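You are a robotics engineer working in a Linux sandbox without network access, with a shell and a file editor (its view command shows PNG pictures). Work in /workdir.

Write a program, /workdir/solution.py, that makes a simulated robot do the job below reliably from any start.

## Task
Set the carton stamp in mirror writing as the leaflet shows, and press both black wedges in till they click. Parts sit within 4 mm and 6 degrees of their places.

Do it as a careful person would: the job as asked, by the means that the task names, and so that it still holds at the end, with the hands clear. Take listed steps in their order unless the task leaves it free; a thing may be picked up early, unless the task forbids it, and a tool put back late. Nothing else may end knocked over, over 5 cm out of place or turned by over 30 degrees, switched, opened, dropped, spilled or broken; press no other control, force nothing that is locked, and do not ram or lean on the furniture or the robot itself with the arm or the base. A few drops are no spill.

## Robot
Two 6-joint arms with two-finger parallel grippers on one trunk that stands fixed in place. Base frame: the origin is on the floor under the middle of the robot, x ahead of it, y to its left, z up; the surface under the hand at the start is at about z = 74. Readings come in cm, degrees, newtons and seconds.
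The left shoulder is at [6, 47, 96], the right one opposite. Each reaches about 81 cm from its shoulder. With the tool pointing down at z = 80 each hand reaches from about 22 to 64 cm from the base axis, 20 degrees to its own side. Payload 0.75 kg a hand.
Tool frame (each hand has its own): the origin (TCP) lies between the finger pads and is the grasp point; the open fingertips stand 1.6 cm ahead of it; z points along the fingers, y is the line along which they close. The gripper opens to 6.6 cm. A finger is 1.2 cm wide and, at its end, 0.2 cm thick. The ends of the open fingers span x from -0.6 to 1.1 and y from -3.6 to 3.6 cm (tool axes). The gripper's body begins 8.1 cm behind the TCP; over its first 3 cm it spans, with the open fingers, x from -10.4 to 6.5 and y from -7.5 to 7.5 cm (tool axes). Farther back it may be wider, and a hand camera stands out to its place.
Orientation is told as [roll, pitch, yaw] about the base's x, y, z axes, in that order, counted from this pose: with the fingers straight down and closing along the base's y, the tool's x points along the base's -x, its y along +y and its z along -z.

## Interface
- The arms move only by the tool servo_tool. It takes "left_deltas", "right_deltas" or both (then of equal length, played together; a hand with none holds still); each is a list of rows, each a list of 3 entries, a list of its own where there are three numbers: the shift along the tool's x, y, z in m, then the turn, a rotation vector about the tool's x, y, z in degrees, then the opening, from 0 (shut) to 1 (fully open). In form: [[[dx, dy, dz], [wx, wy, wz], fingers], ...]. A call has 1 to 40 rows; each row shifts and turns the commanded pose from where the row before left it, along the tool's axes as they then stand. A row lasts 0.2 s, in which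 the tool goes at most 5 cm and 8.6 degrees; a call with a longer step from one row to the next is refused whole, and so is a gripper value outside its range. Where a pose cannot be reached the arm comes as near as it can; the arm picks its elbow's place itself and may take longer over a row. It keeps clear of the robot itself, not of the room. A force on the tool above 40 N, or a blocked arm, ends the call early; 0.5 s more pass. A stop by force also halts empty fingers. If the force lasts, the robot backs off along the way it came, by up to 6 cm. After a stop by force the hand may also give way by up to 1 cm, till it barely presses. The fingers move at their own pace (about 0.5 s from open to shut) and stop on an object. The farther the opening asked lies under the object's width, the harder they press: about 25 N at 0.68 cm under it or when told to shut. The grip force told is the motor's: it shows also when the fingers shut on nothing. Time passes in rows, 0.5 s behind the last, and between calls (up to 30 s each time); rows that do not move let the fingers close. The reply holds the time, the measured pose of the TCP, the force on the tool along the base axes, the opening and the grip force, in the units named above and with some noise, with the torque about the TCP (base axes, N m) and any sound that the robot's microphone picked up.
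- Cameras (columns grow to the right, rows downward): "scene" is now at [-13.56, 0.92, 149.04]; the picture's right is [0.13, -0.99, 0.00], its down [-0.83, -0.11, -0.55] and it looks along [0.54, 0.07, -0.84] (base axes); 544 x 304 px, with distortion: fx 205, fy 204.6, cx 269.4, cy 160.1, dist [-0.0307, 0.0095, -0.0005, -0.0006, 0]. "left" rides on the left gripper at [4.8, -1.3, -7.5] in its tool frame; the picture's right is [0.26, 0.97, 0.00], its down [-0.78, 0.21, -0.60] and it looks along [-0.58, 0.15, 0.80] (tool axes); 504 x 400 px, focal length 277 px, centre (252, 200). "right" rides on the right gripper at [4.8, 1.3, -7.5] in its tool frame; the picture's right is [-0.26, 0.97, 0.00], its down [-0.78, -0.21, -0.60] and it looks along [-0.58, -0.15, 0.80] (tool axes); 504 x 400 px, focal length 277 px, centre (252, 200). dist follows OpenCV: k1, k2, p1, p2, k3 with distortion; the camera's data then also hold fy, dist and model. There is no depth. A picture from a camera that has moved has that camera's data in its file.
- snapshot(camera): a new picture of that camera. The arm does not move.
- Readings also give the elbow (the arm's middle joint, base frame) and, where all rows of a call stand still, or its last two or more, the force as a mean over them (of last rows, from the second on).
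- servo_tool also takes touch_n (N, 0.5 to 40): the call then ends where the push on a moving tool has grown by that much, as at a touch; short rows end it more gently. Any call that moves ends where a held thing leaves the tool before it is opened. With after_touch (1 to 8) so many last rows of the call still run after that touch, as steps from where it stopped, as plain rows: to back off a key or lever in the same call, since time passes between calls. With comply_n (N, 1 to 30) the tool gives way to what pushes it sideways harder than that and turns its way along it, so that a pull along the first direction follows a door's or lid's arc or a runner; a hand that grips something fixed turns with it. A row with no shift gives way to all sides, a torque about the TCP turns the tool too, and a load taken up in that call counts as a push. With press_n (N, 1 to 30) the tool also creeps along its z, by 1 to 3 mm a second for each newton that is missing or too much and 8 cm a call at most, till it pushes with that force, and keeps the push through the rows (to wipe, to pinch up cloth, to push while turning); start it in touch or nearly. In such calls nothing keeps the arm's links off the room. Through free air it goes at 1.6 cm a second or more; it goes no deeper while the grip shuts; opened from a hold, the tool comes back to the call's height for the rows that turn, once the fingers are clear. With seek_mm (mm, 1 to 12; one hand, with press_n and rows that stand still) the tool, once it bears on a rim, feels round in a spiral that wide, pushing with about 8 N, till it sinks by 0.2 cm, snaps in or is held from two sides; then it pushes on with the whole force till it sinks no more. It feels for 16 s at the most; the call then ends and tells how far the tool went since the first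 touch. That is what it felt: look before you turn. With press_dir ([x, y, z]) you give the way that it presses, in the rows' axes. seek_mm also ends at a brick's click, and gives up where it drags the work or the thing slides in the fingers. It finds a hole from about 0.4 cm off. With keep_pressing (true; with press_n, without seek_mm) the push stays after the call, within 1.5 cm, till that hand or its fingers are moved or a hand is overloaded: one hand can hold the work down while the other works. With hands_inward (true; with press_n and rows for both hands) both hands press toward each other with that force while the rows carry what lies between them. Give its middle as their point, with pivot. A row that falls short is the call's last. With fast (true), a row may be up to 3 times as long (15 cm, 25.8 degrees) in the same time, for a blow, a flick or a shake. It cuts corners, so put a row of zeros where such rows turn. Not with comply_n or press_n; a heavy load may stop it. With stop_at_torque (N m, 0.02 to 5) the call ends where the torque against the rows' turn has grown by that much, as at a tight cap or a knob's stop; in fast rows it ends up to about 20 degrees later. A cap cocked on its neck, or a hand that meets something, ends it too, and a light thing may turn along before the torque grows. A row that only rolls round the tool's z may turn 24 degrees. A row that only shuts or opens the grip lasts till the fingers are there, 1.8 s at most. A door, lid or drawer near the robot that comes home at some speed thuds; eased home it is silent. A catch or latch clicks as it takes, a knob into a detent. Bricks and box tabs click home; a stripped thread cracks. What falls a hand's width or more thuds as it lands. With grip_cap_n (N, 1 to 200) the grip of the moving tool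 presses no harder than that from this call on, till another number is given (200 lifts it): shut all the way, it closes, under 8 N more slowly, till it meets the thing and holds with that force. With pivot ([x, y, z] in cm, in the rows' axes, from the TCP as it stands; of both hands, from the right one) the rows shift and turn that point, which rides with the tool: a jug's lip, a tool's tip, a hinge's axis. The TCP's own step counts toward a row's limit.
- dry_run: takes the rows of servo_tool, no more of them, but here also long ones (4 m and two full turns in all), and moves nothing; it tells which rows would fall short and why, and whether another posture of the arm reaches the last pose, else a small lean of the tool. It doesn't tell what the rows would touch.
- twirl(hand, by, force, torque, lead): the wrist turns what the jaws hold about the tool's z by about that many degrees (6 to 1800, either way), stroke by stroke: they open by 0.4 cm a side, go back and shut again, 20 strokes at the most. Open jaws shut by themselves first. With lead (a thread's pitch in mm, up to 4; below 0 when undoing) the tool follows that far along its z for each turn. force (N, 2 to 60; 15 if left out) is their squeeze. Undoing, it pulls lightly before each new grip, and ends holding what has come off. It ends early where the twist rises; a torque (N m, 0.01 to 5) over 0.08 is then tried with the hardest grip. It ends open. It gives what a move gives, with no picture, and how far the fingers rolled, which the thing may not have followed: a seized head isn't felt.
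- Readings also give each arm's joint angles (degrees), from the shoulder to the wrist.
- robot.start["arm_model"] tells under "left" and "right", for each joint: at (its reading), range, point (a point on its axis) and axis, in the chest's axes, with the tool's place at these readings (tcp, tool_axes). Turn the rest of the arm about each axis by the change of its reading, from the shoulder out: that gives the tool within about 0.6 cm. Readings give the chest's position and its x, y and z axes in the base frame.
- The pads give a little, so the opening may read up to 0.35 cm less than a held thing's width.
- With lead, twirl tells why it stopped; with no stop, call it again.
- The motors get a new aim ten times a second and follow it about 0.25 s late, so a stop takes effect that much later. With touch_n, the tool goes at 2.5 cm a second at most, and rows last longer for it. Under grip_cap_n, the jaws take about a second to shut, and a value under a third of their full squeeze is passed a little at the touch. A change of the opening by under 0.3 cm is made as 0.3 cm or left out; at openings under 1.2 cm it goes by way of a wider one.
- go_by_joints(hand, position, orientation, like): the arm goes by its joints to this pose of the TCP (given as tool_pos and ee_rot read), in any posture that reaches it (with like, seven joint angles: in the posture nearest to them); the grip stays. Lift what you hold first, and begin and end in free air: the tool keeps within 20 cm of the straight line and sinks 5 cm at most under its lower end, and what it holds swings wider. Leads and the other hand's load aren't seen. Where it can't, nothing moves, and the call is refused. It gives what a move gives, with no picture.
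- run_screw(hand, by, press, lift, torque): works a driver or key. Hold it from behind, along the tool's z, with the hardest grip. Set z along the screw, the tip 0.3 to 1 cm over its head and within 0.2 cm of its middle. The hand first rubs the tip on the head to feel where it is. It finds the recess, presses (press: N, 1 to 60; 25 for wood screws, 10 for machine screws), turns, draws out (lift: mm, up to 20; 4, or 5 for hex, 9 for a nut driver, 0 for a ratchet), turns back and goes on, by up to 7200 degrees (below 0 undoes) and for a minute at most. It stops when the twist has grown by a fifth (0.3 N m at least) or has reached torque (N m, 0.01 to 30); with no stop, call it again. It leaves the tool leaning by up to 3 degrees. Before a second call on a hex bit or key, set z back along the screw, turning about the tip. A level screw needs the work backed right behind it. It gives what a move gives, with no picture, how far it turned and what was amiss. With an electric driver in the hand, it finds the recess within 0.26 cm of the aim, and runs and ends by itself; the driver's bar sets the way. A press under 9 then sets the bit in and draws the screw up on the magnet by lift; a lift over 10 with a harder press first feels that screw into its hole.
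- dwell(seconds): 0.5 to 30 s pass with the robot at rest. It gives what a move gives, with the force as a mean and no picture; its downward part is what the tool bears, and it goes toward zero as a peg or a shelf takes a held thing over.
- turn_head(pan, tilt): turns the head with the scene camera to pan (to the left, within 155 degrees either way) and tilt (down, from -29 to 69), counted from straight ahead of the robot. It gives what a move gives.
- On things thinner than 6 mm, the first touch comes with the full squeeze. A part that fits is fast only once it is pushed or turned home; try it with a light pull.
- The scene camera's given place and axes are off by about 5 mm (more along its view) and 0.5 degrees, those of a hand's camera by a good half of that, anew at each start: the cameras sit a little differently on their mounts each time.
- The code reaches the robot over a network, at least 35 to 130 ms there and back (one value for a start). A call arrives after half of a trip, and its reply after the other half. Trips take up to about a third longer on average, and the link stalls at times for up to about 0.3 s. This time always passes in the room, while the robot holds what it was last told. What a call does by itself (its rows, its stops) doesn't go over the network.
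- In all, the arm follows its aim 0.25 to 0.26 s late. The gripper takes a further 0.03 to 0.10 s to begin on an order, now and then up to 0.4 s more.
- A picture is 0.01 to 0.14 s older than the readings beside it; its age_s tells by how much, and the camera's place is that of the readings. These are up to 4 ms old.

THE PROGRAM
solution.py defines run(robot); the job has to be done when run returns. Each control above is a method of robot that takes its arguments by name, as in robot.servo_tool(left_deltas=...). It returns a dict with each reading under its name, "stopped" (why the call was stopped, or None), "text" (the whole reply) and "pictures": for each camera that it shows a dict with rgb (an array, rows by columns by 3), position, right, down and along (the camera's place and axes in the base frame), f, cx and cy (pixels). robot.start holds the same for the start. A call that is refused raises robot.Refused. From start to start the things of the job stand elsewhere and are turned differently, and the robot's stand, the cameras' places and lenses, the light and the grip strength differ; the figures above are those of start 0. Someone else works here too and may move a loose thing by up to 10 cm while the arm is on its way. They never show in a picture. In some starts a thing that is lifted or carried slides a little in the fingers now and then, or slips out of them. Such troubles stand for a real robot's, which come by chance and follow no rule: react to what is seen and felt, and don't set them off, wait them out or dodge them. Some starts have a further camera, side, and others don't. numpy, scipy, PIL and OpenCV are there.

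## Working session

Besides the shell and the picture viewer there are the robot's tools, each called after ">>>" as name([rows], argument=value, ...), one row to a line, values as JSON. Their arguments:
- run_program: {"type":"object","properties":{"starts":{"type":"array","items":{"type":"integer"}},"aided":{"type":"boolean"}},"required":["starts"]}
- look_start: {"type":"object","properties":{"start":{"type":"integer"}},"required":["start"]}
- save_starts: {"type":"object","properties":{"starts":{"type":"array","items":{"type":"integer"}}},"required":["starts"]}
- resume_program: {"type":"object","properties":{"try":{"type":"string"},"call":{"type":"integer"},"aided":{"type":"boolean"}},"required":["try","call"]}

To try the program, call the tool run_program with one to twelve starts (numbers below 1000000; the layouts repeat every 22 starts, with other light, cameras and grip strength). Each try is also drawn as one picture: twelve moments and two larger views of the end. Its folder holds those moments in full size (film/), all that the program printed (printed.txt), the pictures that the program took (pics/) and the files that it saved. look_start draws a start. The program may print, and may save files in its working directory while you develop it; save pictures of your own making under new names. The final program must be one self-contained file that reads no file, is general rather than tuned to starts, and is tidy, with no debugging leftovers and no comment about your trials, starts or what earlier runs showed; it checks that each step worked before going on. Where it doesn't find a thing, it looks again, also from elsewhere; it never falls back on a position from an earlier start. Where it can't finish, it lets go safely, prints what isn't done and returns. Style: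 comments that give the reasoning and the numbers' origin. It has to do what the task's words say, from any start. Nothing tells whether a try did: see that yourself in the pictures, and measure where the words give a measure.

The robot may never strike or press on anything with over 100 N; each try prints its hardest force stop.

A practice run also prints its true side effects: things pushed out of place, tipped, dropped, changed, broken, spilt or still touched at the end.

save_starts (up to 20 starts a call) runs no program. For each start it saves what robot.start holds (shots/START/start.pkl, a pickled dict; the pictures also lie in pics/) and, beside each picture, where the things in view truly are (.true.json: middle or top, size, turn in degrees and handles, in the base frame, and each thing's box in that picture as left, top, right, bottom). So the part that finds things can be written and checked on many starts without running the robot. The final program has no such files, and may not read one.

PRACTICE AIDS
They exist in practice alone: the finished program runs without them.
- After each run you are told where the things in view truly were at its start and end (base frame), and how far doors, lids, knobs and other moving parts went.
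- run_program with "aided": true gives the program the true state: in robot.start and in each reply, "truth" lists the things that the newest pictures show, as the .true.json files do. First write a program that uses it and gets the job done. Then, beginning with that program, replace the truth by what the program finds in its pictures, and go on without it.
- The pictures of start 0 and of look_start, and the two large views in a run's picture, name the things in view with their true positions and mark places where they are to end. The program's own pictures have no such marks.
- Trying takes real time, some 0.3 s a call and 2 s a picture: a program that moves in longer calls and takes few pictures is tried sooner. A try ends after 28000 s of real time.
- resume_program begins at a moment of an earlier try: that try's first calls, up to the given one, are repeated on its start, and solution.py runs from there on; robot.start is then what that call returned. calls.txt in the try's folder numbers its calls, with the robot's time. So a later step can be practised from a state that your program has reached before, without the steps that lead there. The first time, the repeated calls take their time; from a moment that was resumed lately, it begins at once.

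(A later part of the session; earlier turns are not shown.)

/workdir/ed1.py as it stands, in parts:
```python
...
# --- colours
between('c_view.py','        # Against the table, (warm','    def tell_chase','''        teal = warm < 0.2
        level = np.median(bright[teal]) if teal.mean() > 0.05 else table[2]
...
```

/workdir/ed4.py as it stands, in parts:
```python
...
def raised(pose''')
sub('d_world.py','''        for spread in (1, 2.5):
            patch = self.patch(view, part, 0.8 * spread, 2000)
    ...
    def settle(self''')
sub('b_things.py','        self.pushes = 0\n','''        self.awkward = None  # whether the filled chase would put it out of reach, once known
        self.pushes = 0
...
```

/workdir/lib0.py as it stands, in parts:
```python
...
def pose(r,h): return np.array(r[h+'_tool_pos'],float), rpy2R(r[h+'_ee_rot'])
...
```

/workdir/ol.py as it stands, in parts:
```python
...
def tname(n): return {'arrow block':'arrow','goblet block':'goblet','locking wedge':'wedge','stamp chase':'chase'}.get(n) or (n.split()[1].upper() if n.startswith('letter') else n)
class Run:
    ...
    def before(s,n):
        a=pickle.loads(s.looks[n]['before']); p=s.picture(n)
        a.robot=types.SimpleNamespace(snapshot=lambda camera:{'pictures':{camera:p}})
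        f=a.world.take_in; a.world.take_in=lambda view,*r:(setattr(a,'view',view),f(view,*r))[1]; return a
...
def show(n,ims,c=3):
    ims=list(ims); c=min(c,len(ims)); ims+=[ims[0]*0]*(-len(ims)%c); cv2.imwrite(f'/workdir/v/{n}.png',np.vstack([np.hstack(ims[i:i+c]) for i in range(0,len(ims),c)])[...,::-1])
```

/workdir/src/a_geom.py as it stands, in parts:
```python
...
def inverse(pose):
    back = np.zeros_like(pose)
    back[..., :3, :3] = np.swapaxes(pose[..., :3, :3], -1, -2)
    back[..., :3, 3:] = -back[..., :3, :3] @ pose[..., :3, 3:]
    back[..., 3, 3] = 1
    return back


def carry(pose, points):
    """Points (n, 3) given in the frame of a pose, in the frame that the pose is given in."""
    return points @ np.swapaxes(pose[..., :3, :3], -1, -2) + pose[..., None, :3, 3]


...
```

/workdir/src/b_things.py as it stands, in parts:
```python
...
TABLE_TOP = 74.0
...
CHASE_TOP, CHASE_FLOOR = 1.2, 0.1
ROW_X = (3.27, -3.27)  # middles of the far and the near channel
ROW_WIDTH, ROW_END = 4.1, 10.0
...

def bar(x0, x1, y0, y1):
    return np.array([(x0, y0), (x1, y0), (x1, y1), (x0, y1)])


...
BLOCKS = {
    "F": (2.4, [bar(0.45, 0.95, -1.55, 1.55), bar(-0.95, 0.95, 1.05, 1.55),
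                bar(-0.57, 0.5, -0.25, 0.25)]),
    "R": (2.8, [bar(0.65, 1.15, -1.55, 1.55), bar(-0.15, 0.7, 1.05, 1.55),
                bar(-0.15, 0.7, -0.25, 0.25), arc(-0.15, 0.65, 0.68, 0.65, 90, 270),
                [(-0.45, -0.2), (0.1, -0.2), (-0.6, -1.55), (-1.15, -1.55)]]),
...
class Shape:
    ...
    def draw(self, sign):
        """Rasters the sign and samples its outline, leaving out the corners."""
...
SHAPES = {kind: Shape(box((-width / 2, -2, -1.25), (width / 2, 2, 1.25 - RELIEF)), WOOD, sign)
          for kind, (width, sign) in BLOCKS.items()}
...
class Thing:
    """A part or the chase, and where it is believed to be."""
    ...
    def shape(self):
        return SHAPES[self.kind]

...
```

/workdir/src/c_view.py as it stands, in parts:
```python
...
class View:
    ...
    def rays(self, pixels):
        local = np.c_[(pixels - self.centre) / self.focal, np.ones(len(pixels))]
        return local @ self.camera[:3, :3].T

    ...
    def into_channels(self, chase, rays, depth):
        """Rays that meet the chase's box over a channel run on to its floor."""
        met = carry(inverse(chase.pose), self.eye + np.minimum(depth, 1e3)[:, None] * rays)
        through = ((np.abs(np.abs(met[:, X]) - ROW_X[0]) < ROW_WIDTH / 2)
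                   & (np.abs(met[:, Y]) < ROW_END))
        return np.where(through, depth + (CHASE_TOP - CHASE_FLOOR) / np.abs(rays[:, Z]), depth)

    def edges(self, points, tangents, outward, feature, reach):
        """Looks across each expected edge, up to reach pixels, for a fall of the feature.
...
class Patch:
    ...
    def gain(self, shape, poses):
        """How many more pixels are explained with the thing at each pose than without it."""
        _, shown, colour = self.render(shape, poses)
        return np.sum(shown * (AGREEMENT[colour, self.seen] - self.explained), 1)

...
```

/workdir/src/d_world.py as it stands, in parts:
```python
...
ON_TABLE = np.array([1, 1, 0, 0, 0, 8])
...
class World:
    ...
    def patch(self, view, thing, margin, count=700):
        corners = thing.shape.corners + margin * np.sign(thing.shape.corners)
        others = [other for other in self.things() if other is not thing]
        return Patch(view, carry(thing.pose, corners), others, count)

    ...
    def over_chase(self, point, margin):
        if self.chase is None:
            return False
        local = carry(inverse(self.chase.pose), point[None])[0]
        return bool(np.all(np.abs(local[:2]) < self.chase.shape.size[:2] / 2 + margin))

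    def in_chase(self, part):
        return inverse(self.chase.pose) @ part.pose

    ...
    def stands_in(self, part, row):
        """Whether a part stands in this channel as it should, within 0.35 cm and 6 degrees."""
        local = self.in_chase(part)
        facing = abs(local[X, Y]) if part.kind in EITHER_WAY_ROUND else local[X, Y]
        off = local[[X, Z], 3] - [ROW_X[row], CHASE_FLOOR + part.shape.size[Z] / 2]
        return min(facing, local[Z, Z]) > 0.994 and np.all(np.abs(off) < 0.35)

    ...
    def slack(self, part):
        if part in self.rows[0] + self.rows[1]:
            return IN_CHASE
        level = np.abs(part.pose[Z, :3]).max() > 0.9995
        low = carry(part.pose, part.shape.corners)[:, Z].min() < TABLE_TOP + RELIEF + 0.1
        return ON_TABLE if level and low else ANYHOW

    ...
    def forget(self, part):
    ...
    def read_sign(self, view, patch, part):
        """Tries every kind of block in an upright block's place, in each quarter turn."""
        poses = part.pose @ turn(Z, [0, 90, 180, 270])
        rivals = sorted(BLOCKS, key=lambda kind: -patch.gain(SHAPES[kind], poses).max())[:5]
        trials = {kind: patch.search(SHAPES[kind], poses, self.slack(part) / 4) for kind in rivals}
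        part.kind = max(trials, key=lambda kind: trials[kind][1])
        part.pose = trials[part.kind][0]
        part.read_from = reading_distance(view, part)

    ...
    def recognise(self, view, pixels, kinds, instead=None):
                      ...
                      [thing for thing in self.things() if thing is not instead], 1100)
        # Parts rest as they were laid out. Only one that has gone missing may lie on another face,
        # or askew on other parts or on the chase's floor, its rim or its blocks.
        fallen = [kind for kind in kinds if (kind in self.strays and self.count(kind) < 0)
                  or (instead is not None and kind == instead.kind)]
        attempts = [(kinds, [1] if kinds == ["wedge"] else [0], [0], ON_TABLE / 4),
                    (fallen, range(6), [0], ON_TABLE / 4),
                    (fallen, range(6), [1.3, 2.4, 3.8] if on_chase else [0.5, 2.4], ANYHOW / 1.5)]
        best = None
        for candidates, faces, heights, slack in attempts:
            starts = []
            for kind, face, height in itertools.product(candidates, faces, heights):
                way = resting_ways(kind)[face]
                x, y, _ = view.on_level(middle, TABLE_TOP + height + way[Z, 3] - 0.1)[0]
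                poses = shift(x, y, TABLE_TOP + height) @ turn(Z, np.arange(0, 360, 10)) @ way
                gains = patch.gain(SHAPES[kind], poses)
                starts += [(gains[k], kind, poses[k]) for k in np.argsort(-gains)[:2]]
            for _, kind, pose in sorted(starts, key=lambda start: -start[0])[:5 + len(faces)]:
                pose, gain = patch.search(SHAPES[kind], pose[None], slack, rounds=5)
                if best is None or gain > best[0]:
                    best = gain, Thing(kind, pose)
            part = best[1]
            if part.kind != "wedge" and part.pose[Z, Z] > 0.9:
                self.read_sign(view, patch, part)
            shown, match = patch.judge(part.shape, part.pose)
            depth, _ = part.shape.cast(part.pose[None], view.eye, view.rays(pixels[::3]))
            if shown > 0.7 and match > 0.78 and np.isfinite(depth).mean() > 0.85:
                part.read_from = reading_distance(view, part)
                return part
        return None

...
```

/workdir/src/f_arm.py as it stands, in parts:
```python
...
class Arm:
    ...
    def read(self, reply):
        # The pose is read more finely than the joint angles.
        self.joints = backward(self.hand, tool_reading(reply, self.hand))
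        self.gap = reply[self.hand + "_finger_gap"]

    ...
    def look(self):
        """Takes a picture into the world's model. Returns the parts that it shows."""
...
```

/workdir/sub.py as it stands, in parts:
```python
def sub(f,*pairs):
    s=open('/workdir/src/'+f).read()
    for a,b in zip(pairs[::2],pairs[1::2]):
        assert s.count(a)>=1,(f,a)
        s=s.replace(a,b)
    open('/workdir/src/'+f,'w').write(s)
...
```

```bash
cd /workdir; cat build.py dev_tail.py x_drop.py ol.py t7.py lg.py dv.py sub.py; ls runs; df -h . | tail -1
```

```text
import sys, glob, pickle, zlib, base64
# build.py final | dev [extra.py] [run_dir call]
src=''.join(open(f).read() for f in sorted(glob.glob('/workdir/src/?_*.py')))
a=sys.argv[1:]
if a[0]!='final':
    tail=open('/workdir/dev_tail.py').read(); extra=''
    if len(a)>1 and a[1]!='-': extra=open(a[1]).read()
    if len(a)>2:
        L=pickle.loads(zlib.decompress(open(a[2]+'/log.pkl','rb').read())); n=int(a[3])
        m=[m for m in L['marks'] if m[0]==n][0]; enc=lambda b:base64.b64encode(zlib.compress(b)).decode()
        extra+=f"\nRESUME=({n},'{enc(m[2])}','{enc(pickle.dumps(L['free']))}')\n"; print('resume at',m[:2])
    src+=tail.replace('#EXTRA',extra)
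open('/workdir/solution.py','w').write(src); compile(src,'s','exec')


# ======================= DEV ONLY =======================
import sys, types, pickle, time, traceback, base64, zlib
_m = types.ModuleType('sol'); sys.modules['sol'] = _m
for _c in (Thing, World, Arm, Job, Move, View):
    _c.__module__ = 'sol'; setattr(_m, _c.__name__, _c)
def _gs(self): return {k: (None if k == 'robot' else (True if k == 'view' and v is not None else v)) for k, v in self.__dict__.items() if k != 'free'}
Arm.__getstate__ = _gs
np.set_printoptions(precision=2, suppress=True, linewidth=200)
LOG = dict(calls=[], looks=[], marks=[], follows=[], lines=[])
class Rec:
    def __init__(self, robot, n=0): self.r, self.start, self.Refused, self.n, self.truth, self.t = robot, robot.start, robot.Refused, n, None, 0
    def __getattr__(self, name):
        def call(**kw):
            r = getattr(self.r, name)(**kw); self.n += 1
            self.t = r.get('t', self.t)
            d = {k: v for k, v in r.items() if k != 'pictures'}
            if name == 'snapshot':
                d['pic'] = {k: v for k, v in r['pictures'][kw['camera']].items() if k != 'rgb'}; self.truth = r.get('truth')
            else: self.truth = d.pop('truth', self.truth)
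            LOG['calls'].append((self.n, name, {k: (len(v) if 'deltas' in k else v) for k, v in kw.items()}, d))
            if name != 'snapshot':
                if r['stopped']: say('   STOP', r['stopped'])
                for l in r['text'].split('\n'):
                    if not l.startswith(('left_', 'right_', 't:', 'chest', 'head', 'left joints', 'right joints', 'stopped')): say('   TEXT', l[:200])
            r.pop('truth', None)
            return r
        return call
def say(*a):
    LOG['lines'].append(f"{REC.n:4d} " + ' '.join(str(x) for x in a))
def tname(n): return {'arrow block':'arrow','goblet block':'goblet','locking wedge':'wedge','stamp chase':'chase'}.get(n) or (n.split()[1].upper() if n.startswith('letter') else n)
def _wrap(cls, name, before=None, after=None):
    f = getattr(cls, name)
    def g(self, *a, **k):
        c = before(self, *a, **k) if before else None
        r = f(self, *a, **k)
        if after: after(self, c, r, *a, **k)
        return r
    setattr(cls, name, g)
def _lb(self): return pickle.dumps(self), time.process_time()
def _la(self, c, r):
    W = self.world; errs = []
    for t in ([W.chase] if W.chase else []) + list(r):
        T = [x for x in (REC.truth or []) if tname(x['name']) == t.kind]
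        if T:
            x = min(T, key=lambda x: np.linalg.norm(x['centre'] - t.place)); d = t.place - x['centre']
            if t.kind == 'wedge' and t is not W.held and t in W.loose:
                errs.append(f"[lead {t.lead:.1f} tilt {x['tilt']} z{t.pose[2, 2]:.0f} dyaw {(heading(t.pose, Y) - 90 - x['yaw'] + 180) % 360 - 180:.0f}]")
            if np.linalg.norm(d) > (0.3 if t is W.held else 0.5 if t is W.chase else 1.0): errs.append(f"{t.kind}{'*' if t is W.held else ''}{d.round(1)}")
    LOG['looks'].append(dict(n=REC.n, hand=self.hand, before=c[0], after=pickle.dumps(self), truth=REC.truth))
    say('  look', self.hand[0], ' '.join(t.kind[:2] for t in r), '|', *errs, f"{time.process_time() - c[1]:.1f}s" if time.process_time() - c[1] > 1.5 else '')
_wrap(Arm, 'look', _lb, _la)
def _fb(self, path, *a, **k): return self.joints.copy(), self.aim.copy()
def _fa(self, c, r, path, free=True, fast=False):
    path = np.atleast_2d(path)
    LOG['follows'].append(dict(n=REC.n, hand=self.hand, q0=c[0], aim0=c[1], path=path[-12:], q=self.joints.copy(), aim=self.aim.copy(), free=free, fast=fast, ok=True, held=self.in_hand is not None))
_wrap(Arm, 'follow', _fb, _fa)
Upset.__init__ = lambda s, m: (say('   UPSET', m), Exception.__init__(s, m))[1]
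_wrap(World, 'read_sign', lambda s, v, pa, p: p.kind, lambda s, c, r, v, pa, p: say('   REREAD', c, p.kind, p.place) if c != p.kind and p in s.loose else None)
_wrap(World, 'orient', lambda s, v: v.camera, lambda s, c, r, v: say('   ORIENT', (inverse(v.camera @ inverse(c)) @ s.chase.pose)[:2, 3] - s.chase.place[:2]) if c is not v.camera else None)
_wrap(Job, 'lower', lambda s, t: REC.n, lambda s, c, r, t: say('   lower', REC.n - c, s.arm.tool()[:3, 3] - t[:3, 3]))
_wrap(World, 'forget', lambda s, p: say('   FORGET', p.kind, p.place))
_wrap(Arm, 'trim', lambda s, *a: REC.n, lambda s, c, r, tool, tol: say('   trim', REC.n - c, s.tool()[:3, 3] - tool[:3, 3]) if REC.n - c > 1 else None)
_wrap(Arm, 'grip', None, lambda s, c, r, gap: say('   grip', s.gap) if gap == 0 else None)
def _mark(name):
    def b(self, *a, **k):
        LOG['marks'].append((REC.n, name, pickle.dumps(self)))
        desc = []
        for x in a:
            if isinstance(x, Move): desc.append(f"{x.part.kind} {x.part.place.round(1)} {x.hand} w{x.width} sk{apart(x.grip, x.square)[1]:.0f} cost {x.cost:.1f} q{self.world.joints(x.hand, x.tool()).round()} goal {None if x.goal is None else x.goal[:3, 3].round(1)}")
            elif isinstance(x, Thing): desc.append(f"{x.kind} {x.place.round(1)} sure {x.lead:.1f}")
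            elif isinstance(x, (str, int, float)): desc.append(x if not isinstance(x, float) else round(x, 2))
        say(name.upper(), *desc)
    _wrap(Job, name, b, lambda s, c, r, *a, **k: say(' ', name, '->', r) if r is False else None)
for _n in 'survey inspect pick set_down load block_home wedge_home recover put_aside'.split():
    if hasattr(Job, _n): _mark(_n)
_wrap(Job, 'advance', lambda s, row: LOG['marks'].append((REC.n, 'advance', pickle.dumps(s))))
def dev_main(job):
    if RESUME: job.survey = lambda: None
    try: job.do()
    except Stuck as e:
        say('STUCK', e); print('Stopped:', e); job.let_go_safely()
    f = job.faults(); job.withdraw(); print('faults', len(f), f[:2])
Job.__getstate__ = lambda s: {k: v for k, v in s.__dict__.items() if k != 'survey'}
RESUME = None
#EXTRA
def run(robot):
    global REC
    REC = Rec(robot, RESUME[0] if RESUME else 0); t0 = time.process_time()
    try:
        if RESUME:
            job = pickle.loads(zlib.decompress(base64.b64decode(RESUME[1])))
            for arm in job.arms.values():
                arm.robot = REC; arm.free = pickle.loads(zlib.decompress(base64.b64decode(RESUME[2])))[arm.hand].astype(np.float32)
        else: job = Job(REC)
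        LOG['free'] = {h: a.free.round().astype(np.uint8) for h, a in job.arms.items()}
        dev_main(job)
    except Stuck as e:
        say('STUCK', e); print('Not done:', e)
    except Exception:
        say(traceback.format_exc()); print(traceback.format_exc()[-700:])
    print('calls', REC.n, 'looks', len(LOG['looks']), 't', REC.t, 'cpu', round(time.process_time() - t0), 'MB', __import__('resource').getrusage(0).ru_maxrss // 1024)
    open('log.txt', 'w').write('\n'.join(LOG['lines']) + '\n'); open('log.pkl', 'wb').write(zlib.compress(pickle.dumps(LOG)))
_ga=Rec.__getattr__; DROP=dict(rng=None,n=0,job=None)
def _ga2(self,name):
    call=_ga(self,name)
    if name!='servo_tool': return call
    def c(**kw):
        job=DROP['job']; key=[k for k in kw if 'deltas' in k][0]
        if job.world.held is not None and kw.get('fast') and DROP['n']<6 and DROP['rng'].random()<0.3:
            DROP['n']+=1; rows=kw[key][:-3]; k=min(len(rows),int(DROP['rng'].integers(0,len(rows)+4)))
            z=[[0,0,0],[0,0,0]]
            kw[key]=(rows[:k]+[[r[0],r[1],1.0] for r in (rows[k:k+2]+[z,z])[:2]]+[z+[1.0]]*2+[z+[0.0]]*4)[:40]
            r=call(**kw); r['stopped']='dev drop'
            say('   DROP',job.world.held.kind,k,len(rows),r[key[:-7]+'_tool_pos'])
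            return r
        return call(**kw)
    return c
Rec.__getattr__=_ga2
_dm=dev_main
def dev_main(job):
    DROP.update(job=job,rng=np.random.default_rng(int(1000*job.arms['left'].joints.sum())%9999+int(job.arms['left'].table[2]*10))); _dm(job)
# offline helpers
import sys, types, pickle, zlib, glob, time, json
for f in sorted(glob.glob('/workdir/src/?_*.py')): exec(compile('\n'*0+open(f).read(),f,'exec'))
_m = types.ModuleType('sol'); sys.modules['sol'] = _m
for _c in (Thing, World, Arm, Job, Move, View): setattr(_m, _c.__name__, _c)
World.strays=set(); Thing.pushes=0; Thing.awkward=None
np.set_printoptions(precision=2,suppress=True,linewidth=190)
def tname(n): return {'arrow block':'arrow','goblet block':'goblet','locking wedge':'wedge','stamp chase':'chase'}.get(n) or (n.split()[1].upper() if n.startswith('letter') else n)
class Run:
    def __init__(s,name):
        s.dir=name if '/' in name else glob.glob(f'/workdir/runs/{name}*')[0]
        s.L=pickle.loads(zlib.decompress(open(s.dir+'/log.pkl','rb').read()))
        s.calls={c[0]:c for c in s.L['calls']}; s.looks={l['n']:l for l in s.L['looks']}
        pics=sorted((f for f in glob.glob(s.dir+'/pics/*.png') if '/000_' not in f),key=lambda f:int(f.split('/')[-1].split('_')[0])); s.pics=dict(zip(sorted(s.looks)[::-1],pics[::-1]))
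    def picture(s,n):
        h=s.looks[n]['hand']; return dict(s.calls[n][3]['pic'],rgb=cv2.imread(s.pics[n])[...,::-1].copy())
    def after(s,n):
        a=pickle.loads(s.looks[n]['after']); tool=a.tool(); a.view=View(s.picture(n),tool@a.mount,a.table)
        for hull in finger_hulls(a.gap): a.view.fill(a.view.colours,carry(tool,hull),HIDDEN,2)
        if a.world.chase is not None: a.view.tell_chase(a.world.chase)
        return a
    def before(s,n):
        a=pickle.loads(s.looks[n]['before']); p=s.picture(n)
        a.robot=types.SimpleNamespace(snapshot=lambda camera:{'pictures':{camera:p}})
        f=a.world.take_in; a.world.take_in=lambda view,*r:(setattr(a,'view',view),f(view,*r))[1]; return a
    def job(s,n): return pickle.loads([m for m in s.L['marks'] if m[0]==n][-1][2])
PAL=np.array([(0,110,110),(230,190,120),(255,0,0),(140,140,140),(20,20,60),(255,255,255)],np.uint8)
def draw(a,label='',k=2,classes=False):
    view=a.view; im=cv2.resize(PAL[view.colours] if classes else (255*(view.rgb/255)**0.75).astype('u1'),None,fx=k,fy=k,interpolation=cv2.INTER_CUBIC)
    for t in a.world.things():
        P=t.shape.outline(carry(inverse(t.pose),view.eye[None])[0])[0]
        if t.kind=='chase': P=np.vstack([P,CHASE_MARKS[0]])
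        for u in (view.pixels(carry(t.pose,P))+.5)*k:
            if 0<=u[0]<im.shape[1] and 0<=u[1]<im.shape[0]: im[int(u[1]),int(u[0])]=(255,0,255) if t.kind=='chase' else (0,255,0) if t.kind=='wedge' else (255,255,255) if not classes else (0,0,255)
    im=im[::-1,::-1].copy(); cv2.putText(im,str(label),(3,14),0,0.5,(255,255,0),1); return im
def show(n,ims,c=3):
    ims=list(ims); c=min(c,len(ims)); ims+=[ims[0]*0]*(-len(ims)%c); cv2.imwrite(f'/workdir/v/{n}.png',np.vstack([np.hstack(ims[i:i+c]) for i in range(0,len(ims),c)])[...,::-1])
# re-run looks offline:  t7.py run scale cols calls...
exec(open('/workdir/ol.py').read())
R=Run(sys.argv[1]); ims=[]
for a_ in sys.argv[4:]:
    n=int(a_.rstrip('c')); a=R.before(n); t0=time.time(); ih=a.in_hand; seen=a.look(); W=a.world
    print(n,[t.kind for t in seen],'%.1fs'%(time.time()-t0),'' if ih is None else between(ih,a.in_hand))
    ims.append(draw(a,n,float(sys.argv[2]),a_.endswith('c')))
show('a',ims,int(sys.argv[3]))
# lg.py rundir [from to]: anomalies, or a condensed stretch
import sys,glob,re
d=glob.glob(f'/workdir/runs/{sys.argv[1]}')[0]; L=open(d+'/log.txt').read().split('\n')
def small(m): return '' if max(abs(float(v)) for v in m.group(2).split())<(1.0 if '*' in m.group(1) else 1.8) else m.group(0)
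def clean(l):
    l=re.sub(r'\[lead [^\]]*\]','',l) if len(sys.argv)<5 else l
    if ' look ' in l: l=re.sub(r'(\w+\*?)\[([-\d\. ]+)\]',small,l)
    return re.sub(r' +',' ',l).strip()[:170]
if len(sys.argv)>2:
    print(' / '.join(clean(l).rstrip(' |') for l in L if l[:4].strip().isdigit() and int(sys.argv[2])<=int(l[:4])<=int(sys.argv[3])))
else:
    last='';out=[];seen={};loads=[]
    for l in L:
        c=clean(l); w=c.split(' ')
        if len(w)<2 or not w[0].isdigit(): continue
        if w[1] in('PICK','LOAD','SET_DOWN','BLOCK_HOME','WEDGE_HOME','INSPECT','SURVEY'):
            ctx=w[1].lower()
            if w[1]=='LOAD': loads.append(0)
            if w[1]=='PICK':
                last=w[2]
                if 'sk0' not in c: out.append(f"{w[0]} askew {last} {re.search('sk[0-9]+',c).group(0)}")
            continue
        if w[1]=='look' and ctx=='load': loads[-1]+=1
        if w[1] in('grip','RECOVER','trim','PUT_ASIDE','pick','inspect') or (w[1]=='look' and not re.search(r'\| .*\[',c)): continue
        if w[1]=='look': c=w[0]+' off'+c.split('|')[1]
        key=re.sub(r'[-\d\. ]','',c)+ctx+last
        if key in seen: out[seen[key]]+=' +'+w[0] if out[seen[key]].count(' +')<6 else ''; continue
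        seen[key]=len(out); out.append(f"{c.replace('TEXT ','')[:110]} <{ctx} {last}>")
    print(d.split('/')[-1],'loads',''.join(str(min(n,9)) for n in loads)); print('\n'.join(out))
# dv.py scale cols run:call[c],call.. ...
exec(open('/workdir/ol.py').read())
ims=[]
for a in sys.argv[3:]:
    name,ns=a.split(':'); R=Run('runs/'+name.replace('_','_start'))
    ims+=[draw(R.after(int(n.rstrip('c'))),name+' '+n,float(sys.argv[1]),n.endswith('c')) for n in ns.split(',')]
show('a',ims,int(sys.argv[2]))
def sub(f,*pairs):
    s=open('/workdir/src/'+f).read()
    for a,b in zip(pairs[::2],pairs[1::2]):
        assert s.count(a)>=1,(f,a)
        s=s.replace(a,b)
    open('/workdir/src/'+f,'w').write(s)
def between(f,start,end,new):
    s=open('/workdir/src/'+f).read(); i=s.index(start); j=s.index(end,i+1) if end else len(s)
    open('/workdir/src/'+f,'w').write(s[:i]+new+s[j:])
002_start1
003_start0
004_start0
005_start0
006_start7
007_start1
007_start2
007_start3
008_start2
009_start0
010_start0
011_start0
012_start0
013_start0
014_start1
014_start10
014_start15
014_start17
014_start8
014_start9
015_start15
016_start10
016_start11
016_start12
016_start17
016_start4
016_start8
016_start9
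017_start9
018_start9
019_start9
020_start9
021_start13
021_start14
021_start2
021_start3
021_start5
021_start6
/dev/vda        252G  2.3G   79G   3% /
```

```bash
cd /workdir; for s in 2 6; do python lg.py 021_start$s; echo; done
```

```text
021_start2 loads 1
6 ORIENT [-0.67 -1.47] <survey >
27 DROP F 30 30 [56.09, 11.38, 80.24] <load F>
27 UPSET dev drop <load F>
28 UPSET the part has slipped out <load F>
28 FORGET F [56.63 11.89 80.47] <load F>
31 off R[ 9.8 -40. 0.1] <load F>
35 REREAD R E [57.47 11.71 75.25] <inspect F>
35 off E[21.2 33.8 0.1] <inspect F> +37 +39 +47 +64 +66 +70
45 FORGET E [57.64 10.15 75.25] <inspect F> +131
57 REREAD E F [57.59 11.62 75.25] <inspect F>
59 REREAD F E [57.35 11.34 75.25] <pick F>
59 off E[20.9 33.5 0.1] <pick F>
129 STUCK no loose 'F' was found <inspect F>

021_start6 loads 1
6 ORIENT [-2.34 0.12] <survey >
6 FORGET E [40.03 -9.63 75.25] <survey >
36 DROP F 32 32 [56.26, 2.79, 80.43] <load F>
36 UPSET dev drop <load F>
37 UPSET the part has slipped out <load F>
37 FORGET F [56.06 3.08 80.41] <load F>
40 off R[ 11.3 -10.7 0.1] <load F>
44 REREAD R F [57.08 2.93 75.25] <inspect F>
44 off F[-0.5 0.4 -1.9] <inspect F> +46
44 STUCK the 'F' lies where no hand can take it <inspect F>
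```

```bash
cd /workdir; for s in 3 5 13 14; do python lg.py 021_start$s; echo; done
```

```text
021_start3 loads 212212122212222222322
6 ORIENT [-0.71 -0.55] <survey >
28 lower 2 [ 0.11 -0.08 0.01] <load F>
42 DROP R 0 23 [57.18, 33.74, 83.42] <load R>
42 UPSET dev drop <load R>
43 UPSET the part has slipped out <load R>
43 FORGET R [57.12 33.66 82.96] <load R>
48 UPSET out of reach <pick R> +49
71 lower 3 [ 0.08 0. -0. ] <load R>
85 DROP A 3 24 [49.17, -18.45, 85.66] <set_down A>
85 UPSET dev drop <set_down A>
86 UPSET the part has slipped out <set_down A>
86 FORGET A [ 49.19 -18.65 85.43] <set_down A>
109 lower 2 [ 0.07 -0.08 -0.01] <load A> +474
122 DROP G 0 7 [53.92, 14.34, 82.05] <load G>
122 UPSET dev drop <load G>
123 UPSET the part has slipped out <load G>
123 FORGET G [54.16 13.36 82.63] <load G>
135 lower 2 [ 0.05 -0.02 -0.05] <load G> +397
148 DROP I 7 9 [56.33, 3.7, 79.69] <load I>
148 UPSET dev drop <load I>
149 UPSET the part has slipped out <load I>
149 FORGET I [56.16 3.02 79.83] <load I>
171 lower 2 [ 0.03 -0.04 0.07] <load I>
186 DROP L 6 10 [57.06, 3.47, 83.56] <load L>
186 UPSET dev drop <load L>
187 UPSET the part has slipped out <load L>
187 FORGET L [56.84 2.69 83.75] <load L>
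200 askew L sk30
210 askew L sk8
212 FORGET L [51.52 0.8 76.91] <pick L> +232
214 askew L sk2
224 askew L sk8
230 askew L sk13
237 askew L sk3
245 UPSET out of reach <pick L>
246 askew L sk2
253 askew L sk10
288 lower 2 [ 0.08 -0.11 0.18] <load L> +445
303 DROP E 0 24 [39.32, -1.89, 84.34] <load E>
303 UPSET dev drop <load E>
304 UPSET the part has slipped out <load E>
304 FORGET E [38.93 -2.03 83.51] <load E>
318 lower 3 [ 0.01 -0.01 -0. ] <load E>
348 lower 2 [0.09 0. 0.08] <load wedge> +575
358 heard: snap <wedge_home wedge> +585
369 lower 2 [-0.07 -0.31 0.14] <load arrow>
490 lower 2 [-0.13 -0.22 0.07] <load S> +522
539 lower 3 [-0.01 -0.06 0.04] <load goblet>
546 askew wedge sk10

021_start5 loads 2212323222122231222
6 ORIENT [-0.68 2.78] <survey >
32 lower 2 [0.03 0.02 0.05] <load F>
49 lower 3 [0.12 0.16 0.22] <load R>
72 DROP A 29 29 [56.24, 11.28, 80.22] <load A>
72 UPSET dev drop <load A>
73 UPSET the part has slipped out <load A>
73 FORGET A [56.47 10.58 80.33] <load A>
89 DROP G 10 26 [36.75, 1.26, 84.16] <set_down G>
89 UPSET dev drop <set_down G>
90 UPSET the part has slipped out <set_down G>
90 FORGET G [36.89 0.28 84.12] <set_down G>
104 lower 3 [-0.19 -0.33 0.29] <load G> +124 +345
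106 UPSET the part does not go into the channel <load G>
141 lower 3 [0.13 0.02 0.07] <load I>
159 lower 2 [ 0.17 -0.07 0.14] <load L> +371
187 lower 2 [ 0.06 -0.02 0.02] <load E>
201 DROP wedge 5 22 [58.47, -19.19, 83.94] <set_down wedge> +211
201 UPSET dev drop <set_down wedge> +211
202 UPSET the part has slipped out <set_down wedge> +212
202 FORGET wedge [ 59.19 -19.92 84.44] <set_down wedge> +212
211 heard: thud <set_down wedge>
237 lower 2 [ 0.1 0.03 -0.12] <load wedge> +521
248 heard: snap <wedge_home wedge> +531
273 lower 2 [ 0.08 -0.23 0.08] <load arrow>
298 DROP G 23 25 [49.5, 11.67, 79.58] <load G>
298 UPSET dev drop <load G>
299 UPSET the part has slipped out <load G>
299 FORGET G [49.64 10.84 79.76] <load G>
302 off G[ 1.4 -0.8 -1.8] <load G>
304 off G[ 0.6 -0.2 -1.8] <pick G> +308 +312
306 off G[ 1. -0.9 -1.8] <inspect G> +310 +314
359 FORGET A [ 46.9 -26.5 75.25] <set_down L>
359 off S[ 2.2 10.9 0.1] <set_down L>
378 off S[ 2.5 10.7 0. ] <block_home L>
381 off S[ 1.8 10.6 0. ] <inspect L>
387 FORGET S [ 46.66 -26.49 75.25] <inspect L>
408 lower 3 [0.08 0.06 0.04] <load A>
428 lower 2 [0.03 0.06 0.05] <load S> +466
453 DROP S 9 25 [44.23, 12.51, 83.8] <load S>
453 UPSET dev drop <load S>
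454 UPSET the part has slipped out <load S>
454 FORGET S [44.45 12.08 83.77] <load S>
495 lower 2 [-0.01 -0.14 0.09] <load goblet>

021_start13 loads 22122212222221222222
3 off wedge[-0.8 -1.8 -0. ] 1.8s <survey >
6 ORIENT [0.17 4.12] <survey > +25
8 FORGET A [ 33.64 -15.88 75.25] <survey >
8 off wedge[-2. 0.4 0. ] S[-1.9 -0. 0.1] E[-2.2 0.3 0.1] <survey >
12 off wedge[-2.5 -0.8 -0. ] A[-2.3 -0.8 0. ] G[-2.1 -0.8 0. ] <survey >
35 FORGET E [ 44.01 -28.75 75.25] <survey >
41 off S[-0.2 -1.8 0.1] <survey >
47 DROP F 12 34 [54.37, 15.85, 83.04] <load F>
47 UPSET dev drop <load F>
48 UPSET the part has slipped out <load F>
48 FORGET F [54.57 15.26 83.52] <load F>
53 askew S sk13
68 FORGET F [64.53 14.06 75.25] <inspect F>
86 heard: thud <set_down F>
86 DROP F 18 23 [36.83, -8.18, 86.09] <set_down F>
86 UPSET dev drop <set_down F>
87 UPSET the part has slipped out <set_down F>
87 FORGET F [36.43 -8.41 85.61] <set_down F>
105 off wedge[-1. -2.1 -0. ] <inspect F>
125 lower 2 [-0.05 -0.1 0.15] <load F>
126 off F*[-0. -1. -0.] <load F>
139 DROP R 22 28 [57.36, 4.71, 86.97] <load R>
139 UPSET dev drop <load R>
140 UPSET the part has slipped out <load R>
140 FORGET R [57.02 3.99 87. ] <load R>
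162 lower 2 [-0.03 -0.14 0.21] <load R>
188 off A*[-0. -1. -0.] <load A>
190 lower 2 [ 0.08 -0.15 0.21] <load A> +431
206 lower 2 [-0.03 -0.21 0.07] <load G> +366
219 DROP I 3 10 [48.62, 11.0, 83.04] <load I>
219 UPSET dev drop <load I>
220 UPSET the part has slipped out <load I>
220 FORGET I [48.16 10.66 82.88] <load I>
232 lower 2 [0.02 0.15 0.06] <load I>
249 lower 3 [-0.02 -0.23 0.13] <load L> +405
263 DROP E 13 18 [32.46, 13.89, 83.56] <set_down E>
263 UPSET dev drop <set_down E>
264 UPSET the part has slipped out <set_down E>
264 FORGET E [33.03 12.75 83.62] <set_down E>
278 lower 3 [-0.06 -0.12 0.04] <load E>
306 lower 2 [ 0.08 -0.12 0.22] <load wedge> +533
316 heard: snap <wedge_home wedge> +543
338 lower 3 [-0.06 -0.26 0.07] <load arrow>
380 DROP L 3 10 [55.84, 13.28, 83.41] <load L>
380 UPSET dev drop <load L>
381 UPSET the part has slipped out <load L>
381 FORGET L [55.59 12.62 83.23] <load L>
412 askew A sk3
447 lower 2 [-0.03 -0.16 0.07] <load S> +475
504 lower 3 [-0.06 -0.18 0.05] <load goblet>

021_start14 loads 222122222122222222
6 ORIENT [0.31 2.65] <survey >
37 lower 3 [ 0.01 -0.26 0.11] <load F>
55 lower 4 [ 0.01 -0.28 0.04] <load R>
85 lower 4 [ 0. -0.26 -0.05] <load A> +533
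98 DROP G 24 33 [57.18, 2.43, 86.92] <load G>
98 UPSET dev drop <load G>
99 UPSET the part has slipped out <load G>
99 FORGET G [57.13 2.15 87.03] <load G>
102 askew G sk13
122 lower 3 [ 0.03 -0.17 -0.03] <load G> +480
139 lower 3 [-0.06 -0.34 0. ] <load I>
156 lower 3 [-0.02 -0.04 0.05] <load L> +497
185 lower 3 [ 0.02 -0.11 0.17] <load E>
201 DROP wedge 12 21 [44.69, -3.68, 83.26] <set_down wedge> +259
201 UPSET dev drop <set_down wedge> +259
202 UPSET the part has slipped out <set_down wedge> +260
202 FORGET wedge [44.83 -4.37 83.29] <set_down wedge> +260
211 off wedge[-0.6 -1.9 1.7] <inspect wedge> +244
218 UPSET the jaws have not met the part as planned <pick wedge> +224 +233
227 off wedge[ 0.2 -1.9 1.2] <pick wedge> +236
236 FORGET wedge [ 51.13 -11.89 78.2 ] <pick wedge>
240 FORGET wedge [ 50.24 -10.66 77.13] <inspect wedge> +246
286 FORGET A [ 29.67 -27.63 75.25] <pick wedge>
293 lower 2 [ 0.14 0.11 -0.04] <load wedge> +650
304 heard: snap <wedge_home wedge> +661
313 DROP arrow 6 9 [31.61, 5.78, 80.68] <set_down arrow> +329
313 UPSET dev drop <set_down arrow> +329
314 UPSET the part has slipped out <set_down arrow> +330
314 FORGET arrow [32.41 6.12 80.61] <set_down arrow> +330
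321 FORGET arrow [28.98 -7.47 75.25] <pick arrow>
329 heard: thud <set_down arrow>
337 FORGET arrow [42.3 0.98 74.9 ] <inspect arrow> +341 +345 +359 +363 +373
366 FORGET A [ 29.64 -27.79 75.25] <pick arrow> +380 +392 +443
413 DROP arrow 2 21 [40.61, 1.05, 87.85] <load arrow>
413 UPSET dev drop <load arrow>
414 UPSET the part has slipped out <load arrow>
414 FORGET arrow [41.25 1.24 87.9 ] <load arrow>
417 askew arrow sk20
422 askew arrow sk30
426 askew arrow sk30
430 askew arrow sk30
443 off S[-38.4 -11. 0.1] <pick arrow>
450 lower 2 [-0.06 -0.07 0.03] <load arrow>
457 off S[-38.3 -11.3 0.1] <block_home arrow>
487 off S[-38.4 -11.4 0.1] <block_home G>
504 off S[-38.4 -11.4 0.1] <block_home L>
511 FORGET S [ 29.82 -27.52 75.25] <inspect L>
560 lower 3 [-0.06 -0.13 -0. ] <load S> +591
622 lower 3 [-0.05 -0.05 0.02] <load goblet>
```

```bash
cd /workdir; python dv.py 1 3 021_2:31,35,57 021_6:40,44,46; python lg.py 021_start2 25 60; python lg.py 021_start6 35 50
```

```text
25 grip 2.29 / 26 LOAD 0 / 27 DROP F 30 30 [56.09, 11.38, 80.24] / 27 UPSET dev drop / 27 RECOVER / 28 UPSET the part has slipped out / 28 FORGET F [56.63 11.89 80.47] / 31 look l S G A I R | R[ 9.8 -40. 0.1] / 31 INSPECT R [48.3 51.9 75.3] sure 0.0 / 33 look l ar R / 33 INSPECT R [58.2 10.8 75.3] sure 0.0 / 35 REREAD R E [57.47 11.71 75.25] / 35 look l E | E[21.2 33.8 0.1] / 37 look l S G E A we E | E[21.5 33.7 0.1] / 39 look l G I L ar R E | E[21.2 32.3 0.1] / 41 look l go A G E S / 43 look l go A we A / 45 FORGET E [57.64 10.15 75.25] / 45 look l S L we / 47 look l I L ar E | E[20.7 32.5 0.1] / 50 look r A we / 52 look r A G E / 52 INSPECT E [ 36.9 -21.6 75.2] sure 0.0 / 54 look r E S / 54 INSPECT E [57.1 10.4 75.3] sure 0.0 / 57 REREAD E F [57.59 11.62 75.25] / 57 look l F / 57 PICK F [57.6 11.6 75.3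] left w2.4 sk0 cost 3.3 q[ 36. 66. 36. -2. 70. -142.] goal [36. 10. 75.2] / 59 REREAD F E [57.35 11.34 75.25] / 59 look l E | E[20.9 33.5 0.1] / 59 pick -> False / 59 INSPECT E [ 36.9 -21.5 75.2] sure 0.0
35 LOAD 0 / 36 DROP F 32 32 [56.26, 2.79, 80.43] / 36 UPSET dev drop / 36 RECOVER / 37 UPSET the part has slipped out / 37 FORGET F [56.06 3.08 80.41] / 40 look l G E S R | R[ 11.3 -10.7 0.1] / 40 INSPECT R [45.8 12.2 75.2] sure 0.0 / 42 look l R G / 42 INSPECT R [57.3 1.4 75.3] sure 0.0 / 44 REREAD R F [57.08 2.93 75.25] / 44 look l R F | F[-0.5 0.4 -1.9] / 44 STUCK the 'F' lies where no hand can take it / 46 look l G S we F | F[ 1.4 -0.1 -1.9]
```

View /workdir/v/a.png

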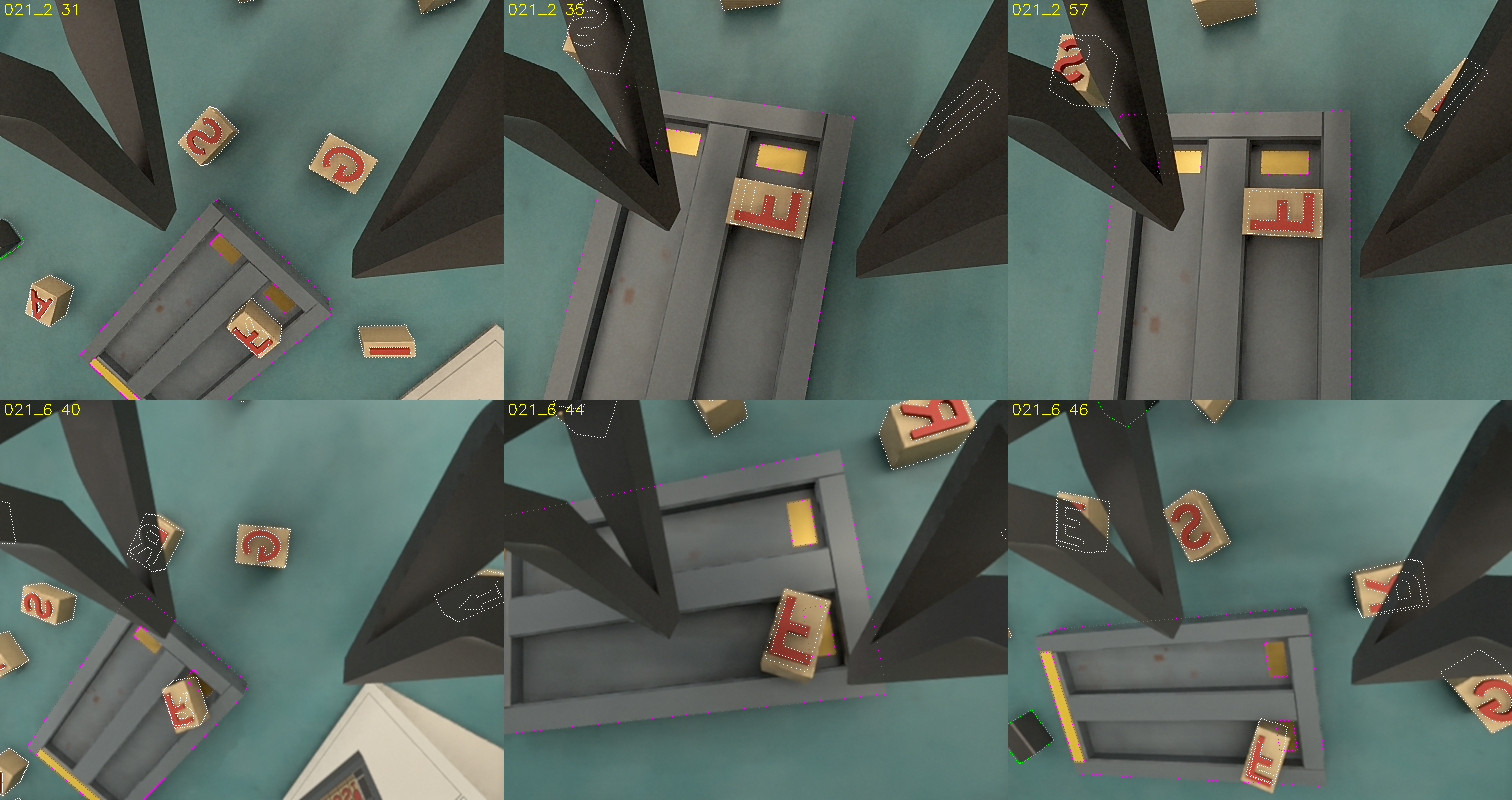

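```bash
cd /workdir; cat > ed7.py <<'EOF'
from sub import *
sub('d_world.py',
'''    def in_chase(self, part):
''','''    def buried(self, kind, poses):
        """Whether a part would reach over 0.6 cm into the table or the chase at these poses."""
        points = carry(poses, SHAPES[kind].edges[0])
        ground = np.full(points.shape[:-1], TABLE_TOP)
        if self.chase is not None:
            local = carry(inverse(self.chase.pose), points)
            over = np.all(np.abs(local[..., :2]) < self.chase.shape.size[:2] / 2 - 0.6, -1)
            ground += over * (CHASE_TOP + np.where(in_channel(local, 0.6), CHASE_FLOOR, CHASE_TOP))
        return np.max(ground - points[..., Z], -1) > 0.6

    def in_chase(self, part):
''',
'''                gains = patch.gain(SHAPES[kind], poses)
                starts += [(gains[k], kind, poses[k]) for k in np.argsort(-gains)[:2]]
''','''                poses = poses[~self.buried(kind, poses)]
                gains = patch.gain(SHAPES[kind], poses)
                starts += [(gains[k], kind, poses[k]) for k in np.argsort(-gains)[:2]]
''',
'''                if best is None or gain > best[0]:
                    best = gain, Thing(kind, pose)
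            part = best[1]
            if part.kind != "wedge" and part.pose[Z, Z] > 0.9:
                self.read_sign(view, patch, part)
''','''                if gain > most and not self.buried(kind, pose):
                    most, part = gain, Thing(kind, pose)
            if part is None:
                continue
            if part.kind != "wedge" and part.pose[Z, Z] > 0.9:
                self.read_sign(view, patch, part)
''',
'''        best = None
        for candidates''','''        most, part = 0, None
        for candidates''',
'''        rivals = sorted(BLOCKS, key=lambda kind: -patch.gain(SHAPES[kind], poses).max())[:5]
''','''        # Off the table, a wider block farther away looks alike; but only a stray can lie there.
        kinds = BLOCKS if self.slack(part) is ON_TABLE else {part.kind, *self.strays} - {"wedge"}
        rivals = sorted(kinds, key=lambda kind: -patch.gain(SHAPES[kind], poses).max())[:5]
''')
sub('c_view.py',
'''        met = carry(inverse(chase.pose), self.eye + np.minimum(depth, 1e3)[:, None] * rays)
        through = ((np.abs(np.abs(met[:, X]) - ROW_X[0]) < ROW_WIDTH / 2)
                   & (np.abs(met[:, Y]) < ROW_END))
        return np.where(through, depth + (CHASE_TOP - CHASE_FLOOR) / np.abs(rays[:, Z]), depth)
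''','''        met = carry(inverse(chase.pose), self.eye + np.minimum(depth, 1e3)[:, None] * rays)
        return depth + in_channel(met) * (CHASE_TOP - CHASE_FLOOR) / np.abs(rays[:, Z])
''')
sub('b_things.py',
'''def bar(x0, x1, y0, y1):
''','''def in_channel(points, margin=0.0):
    """Whether points, given in the chase's frame, lie over one of its channels."""
    return ((np.abs(np.abs(points[..., X]) - ROW_X[0]) < ROW_WIDTH / 2 + margin)
            & (np.abs(points[..., Y]) < ROW_END + margin))


def bar(x0, x1, y0, y1):
''')
EOF
python ed7.py
cat > t8.py <<'EOF'
# t8.py run:calls ...  re-run looks with parts on the chase forgotten; print estimate vs truth
exec(open('/workdir/ol.py').read())
ims=[]
for arg in sys.argv[2:]:
    name,ns=arg.split(':'); R=Run('runs/'+name.replace('_','_start'))
    for n in map(int,ns.split(',')):
        a=R.before(n); W=a.world
        for p in list(W.loose):
            if W.over_chase(p.place,2.5): W.forget(p)
        old=list(W.loose); t0=time.time(); seen=a.look(); out=''
        for p in seen:
            if p not in old and p in W.loose:
                T=[x for x in R.looks[n]['truth'] if tname(x['name'])!='chase']; x=min(T,key=lambda x:np.linalg.norm(x['centre']-p.place))
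                out+=f" {p.kind}/{tname(x['name'])} err {(p.place-x['centre']).round(1)} tilt {np.degrees(np.arccos(p.pose[2,2])):.0f}/{x.get('tilt')} in {[bool(W.stands_in(p,r)) for r in (0,1)]}"
        print(name,n,'%.1fs'%(time.time()-t0),out); ims.append(draw(a,f'{name} {n}',float(sys.argv[1])))
show('a',ims,4)
EOF
python t8.py 0.8 021_2:31,35,37,57 021_6:40,44,46 021_5:302,304,306 021_14:205,211,215,227,236 021_3:190,199
```

```text
021_2 31 0.6s  F/F err [0.3 0.9 0. ] tilt 1/0 in [True, False]
021_2 35 0.4s  F/F err [0.3 0.9 0. ] tilt 1/0 in [True, False]
021_2 37 0.2s 
021_2 57 0.4s  F/F err [0.3 0.8 0.1] tilt 1/0 in [True, False]
021_6 40 0.5s  F/F err [-0.2  0.4  0. ] tilt 17/17 in [False, False]
021_6 44 0.4s  F/F err [-0.1  0.3 -0.1] tilt 17/17 in [False, False]
021_6 46 0.5s  F/F err [-0.1  0.5 -0.1] tilt 16/17 in [False, False]
021_5 302 0.6s  G/G err [-0.3  0.3  1. ] tilt 77/155 in [False, False]
021_5 304 0.5s  G/G err [ 0.1 -0.4  1.1] tilt 165/155 in [False, False]
021_5 306 0.5s  G/G err [-0.2  0.4  1.2] tilt 73/155 in [False, False]
021_14 205 0.3s 
021_14 211 0.4s  wedge/wedge err [ 0.2 -1.3  0.1] tilt 89/89 in [False, False]
021_14 215 0.4s  wedge/wedge err [ 0.1 -1.5  1.9] tilt 120/89 in [False, False]
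021_14 227 0.3s 
021_14 236 0.3s  wedge/wedge err [ 0.2 -2.8  0.9] tilt 83/90 in [False, False]
021_3 190 1.2s  L/L err [0.8 2.9 2.5] tilt 79/57 in [False, False]Traceback (most recent call last):
  File "/workdir/t8.py", line 7, in <module>
    a=R.before(n); W=a.world
  File "<string>", line 23, in before
KeyError: 199
```

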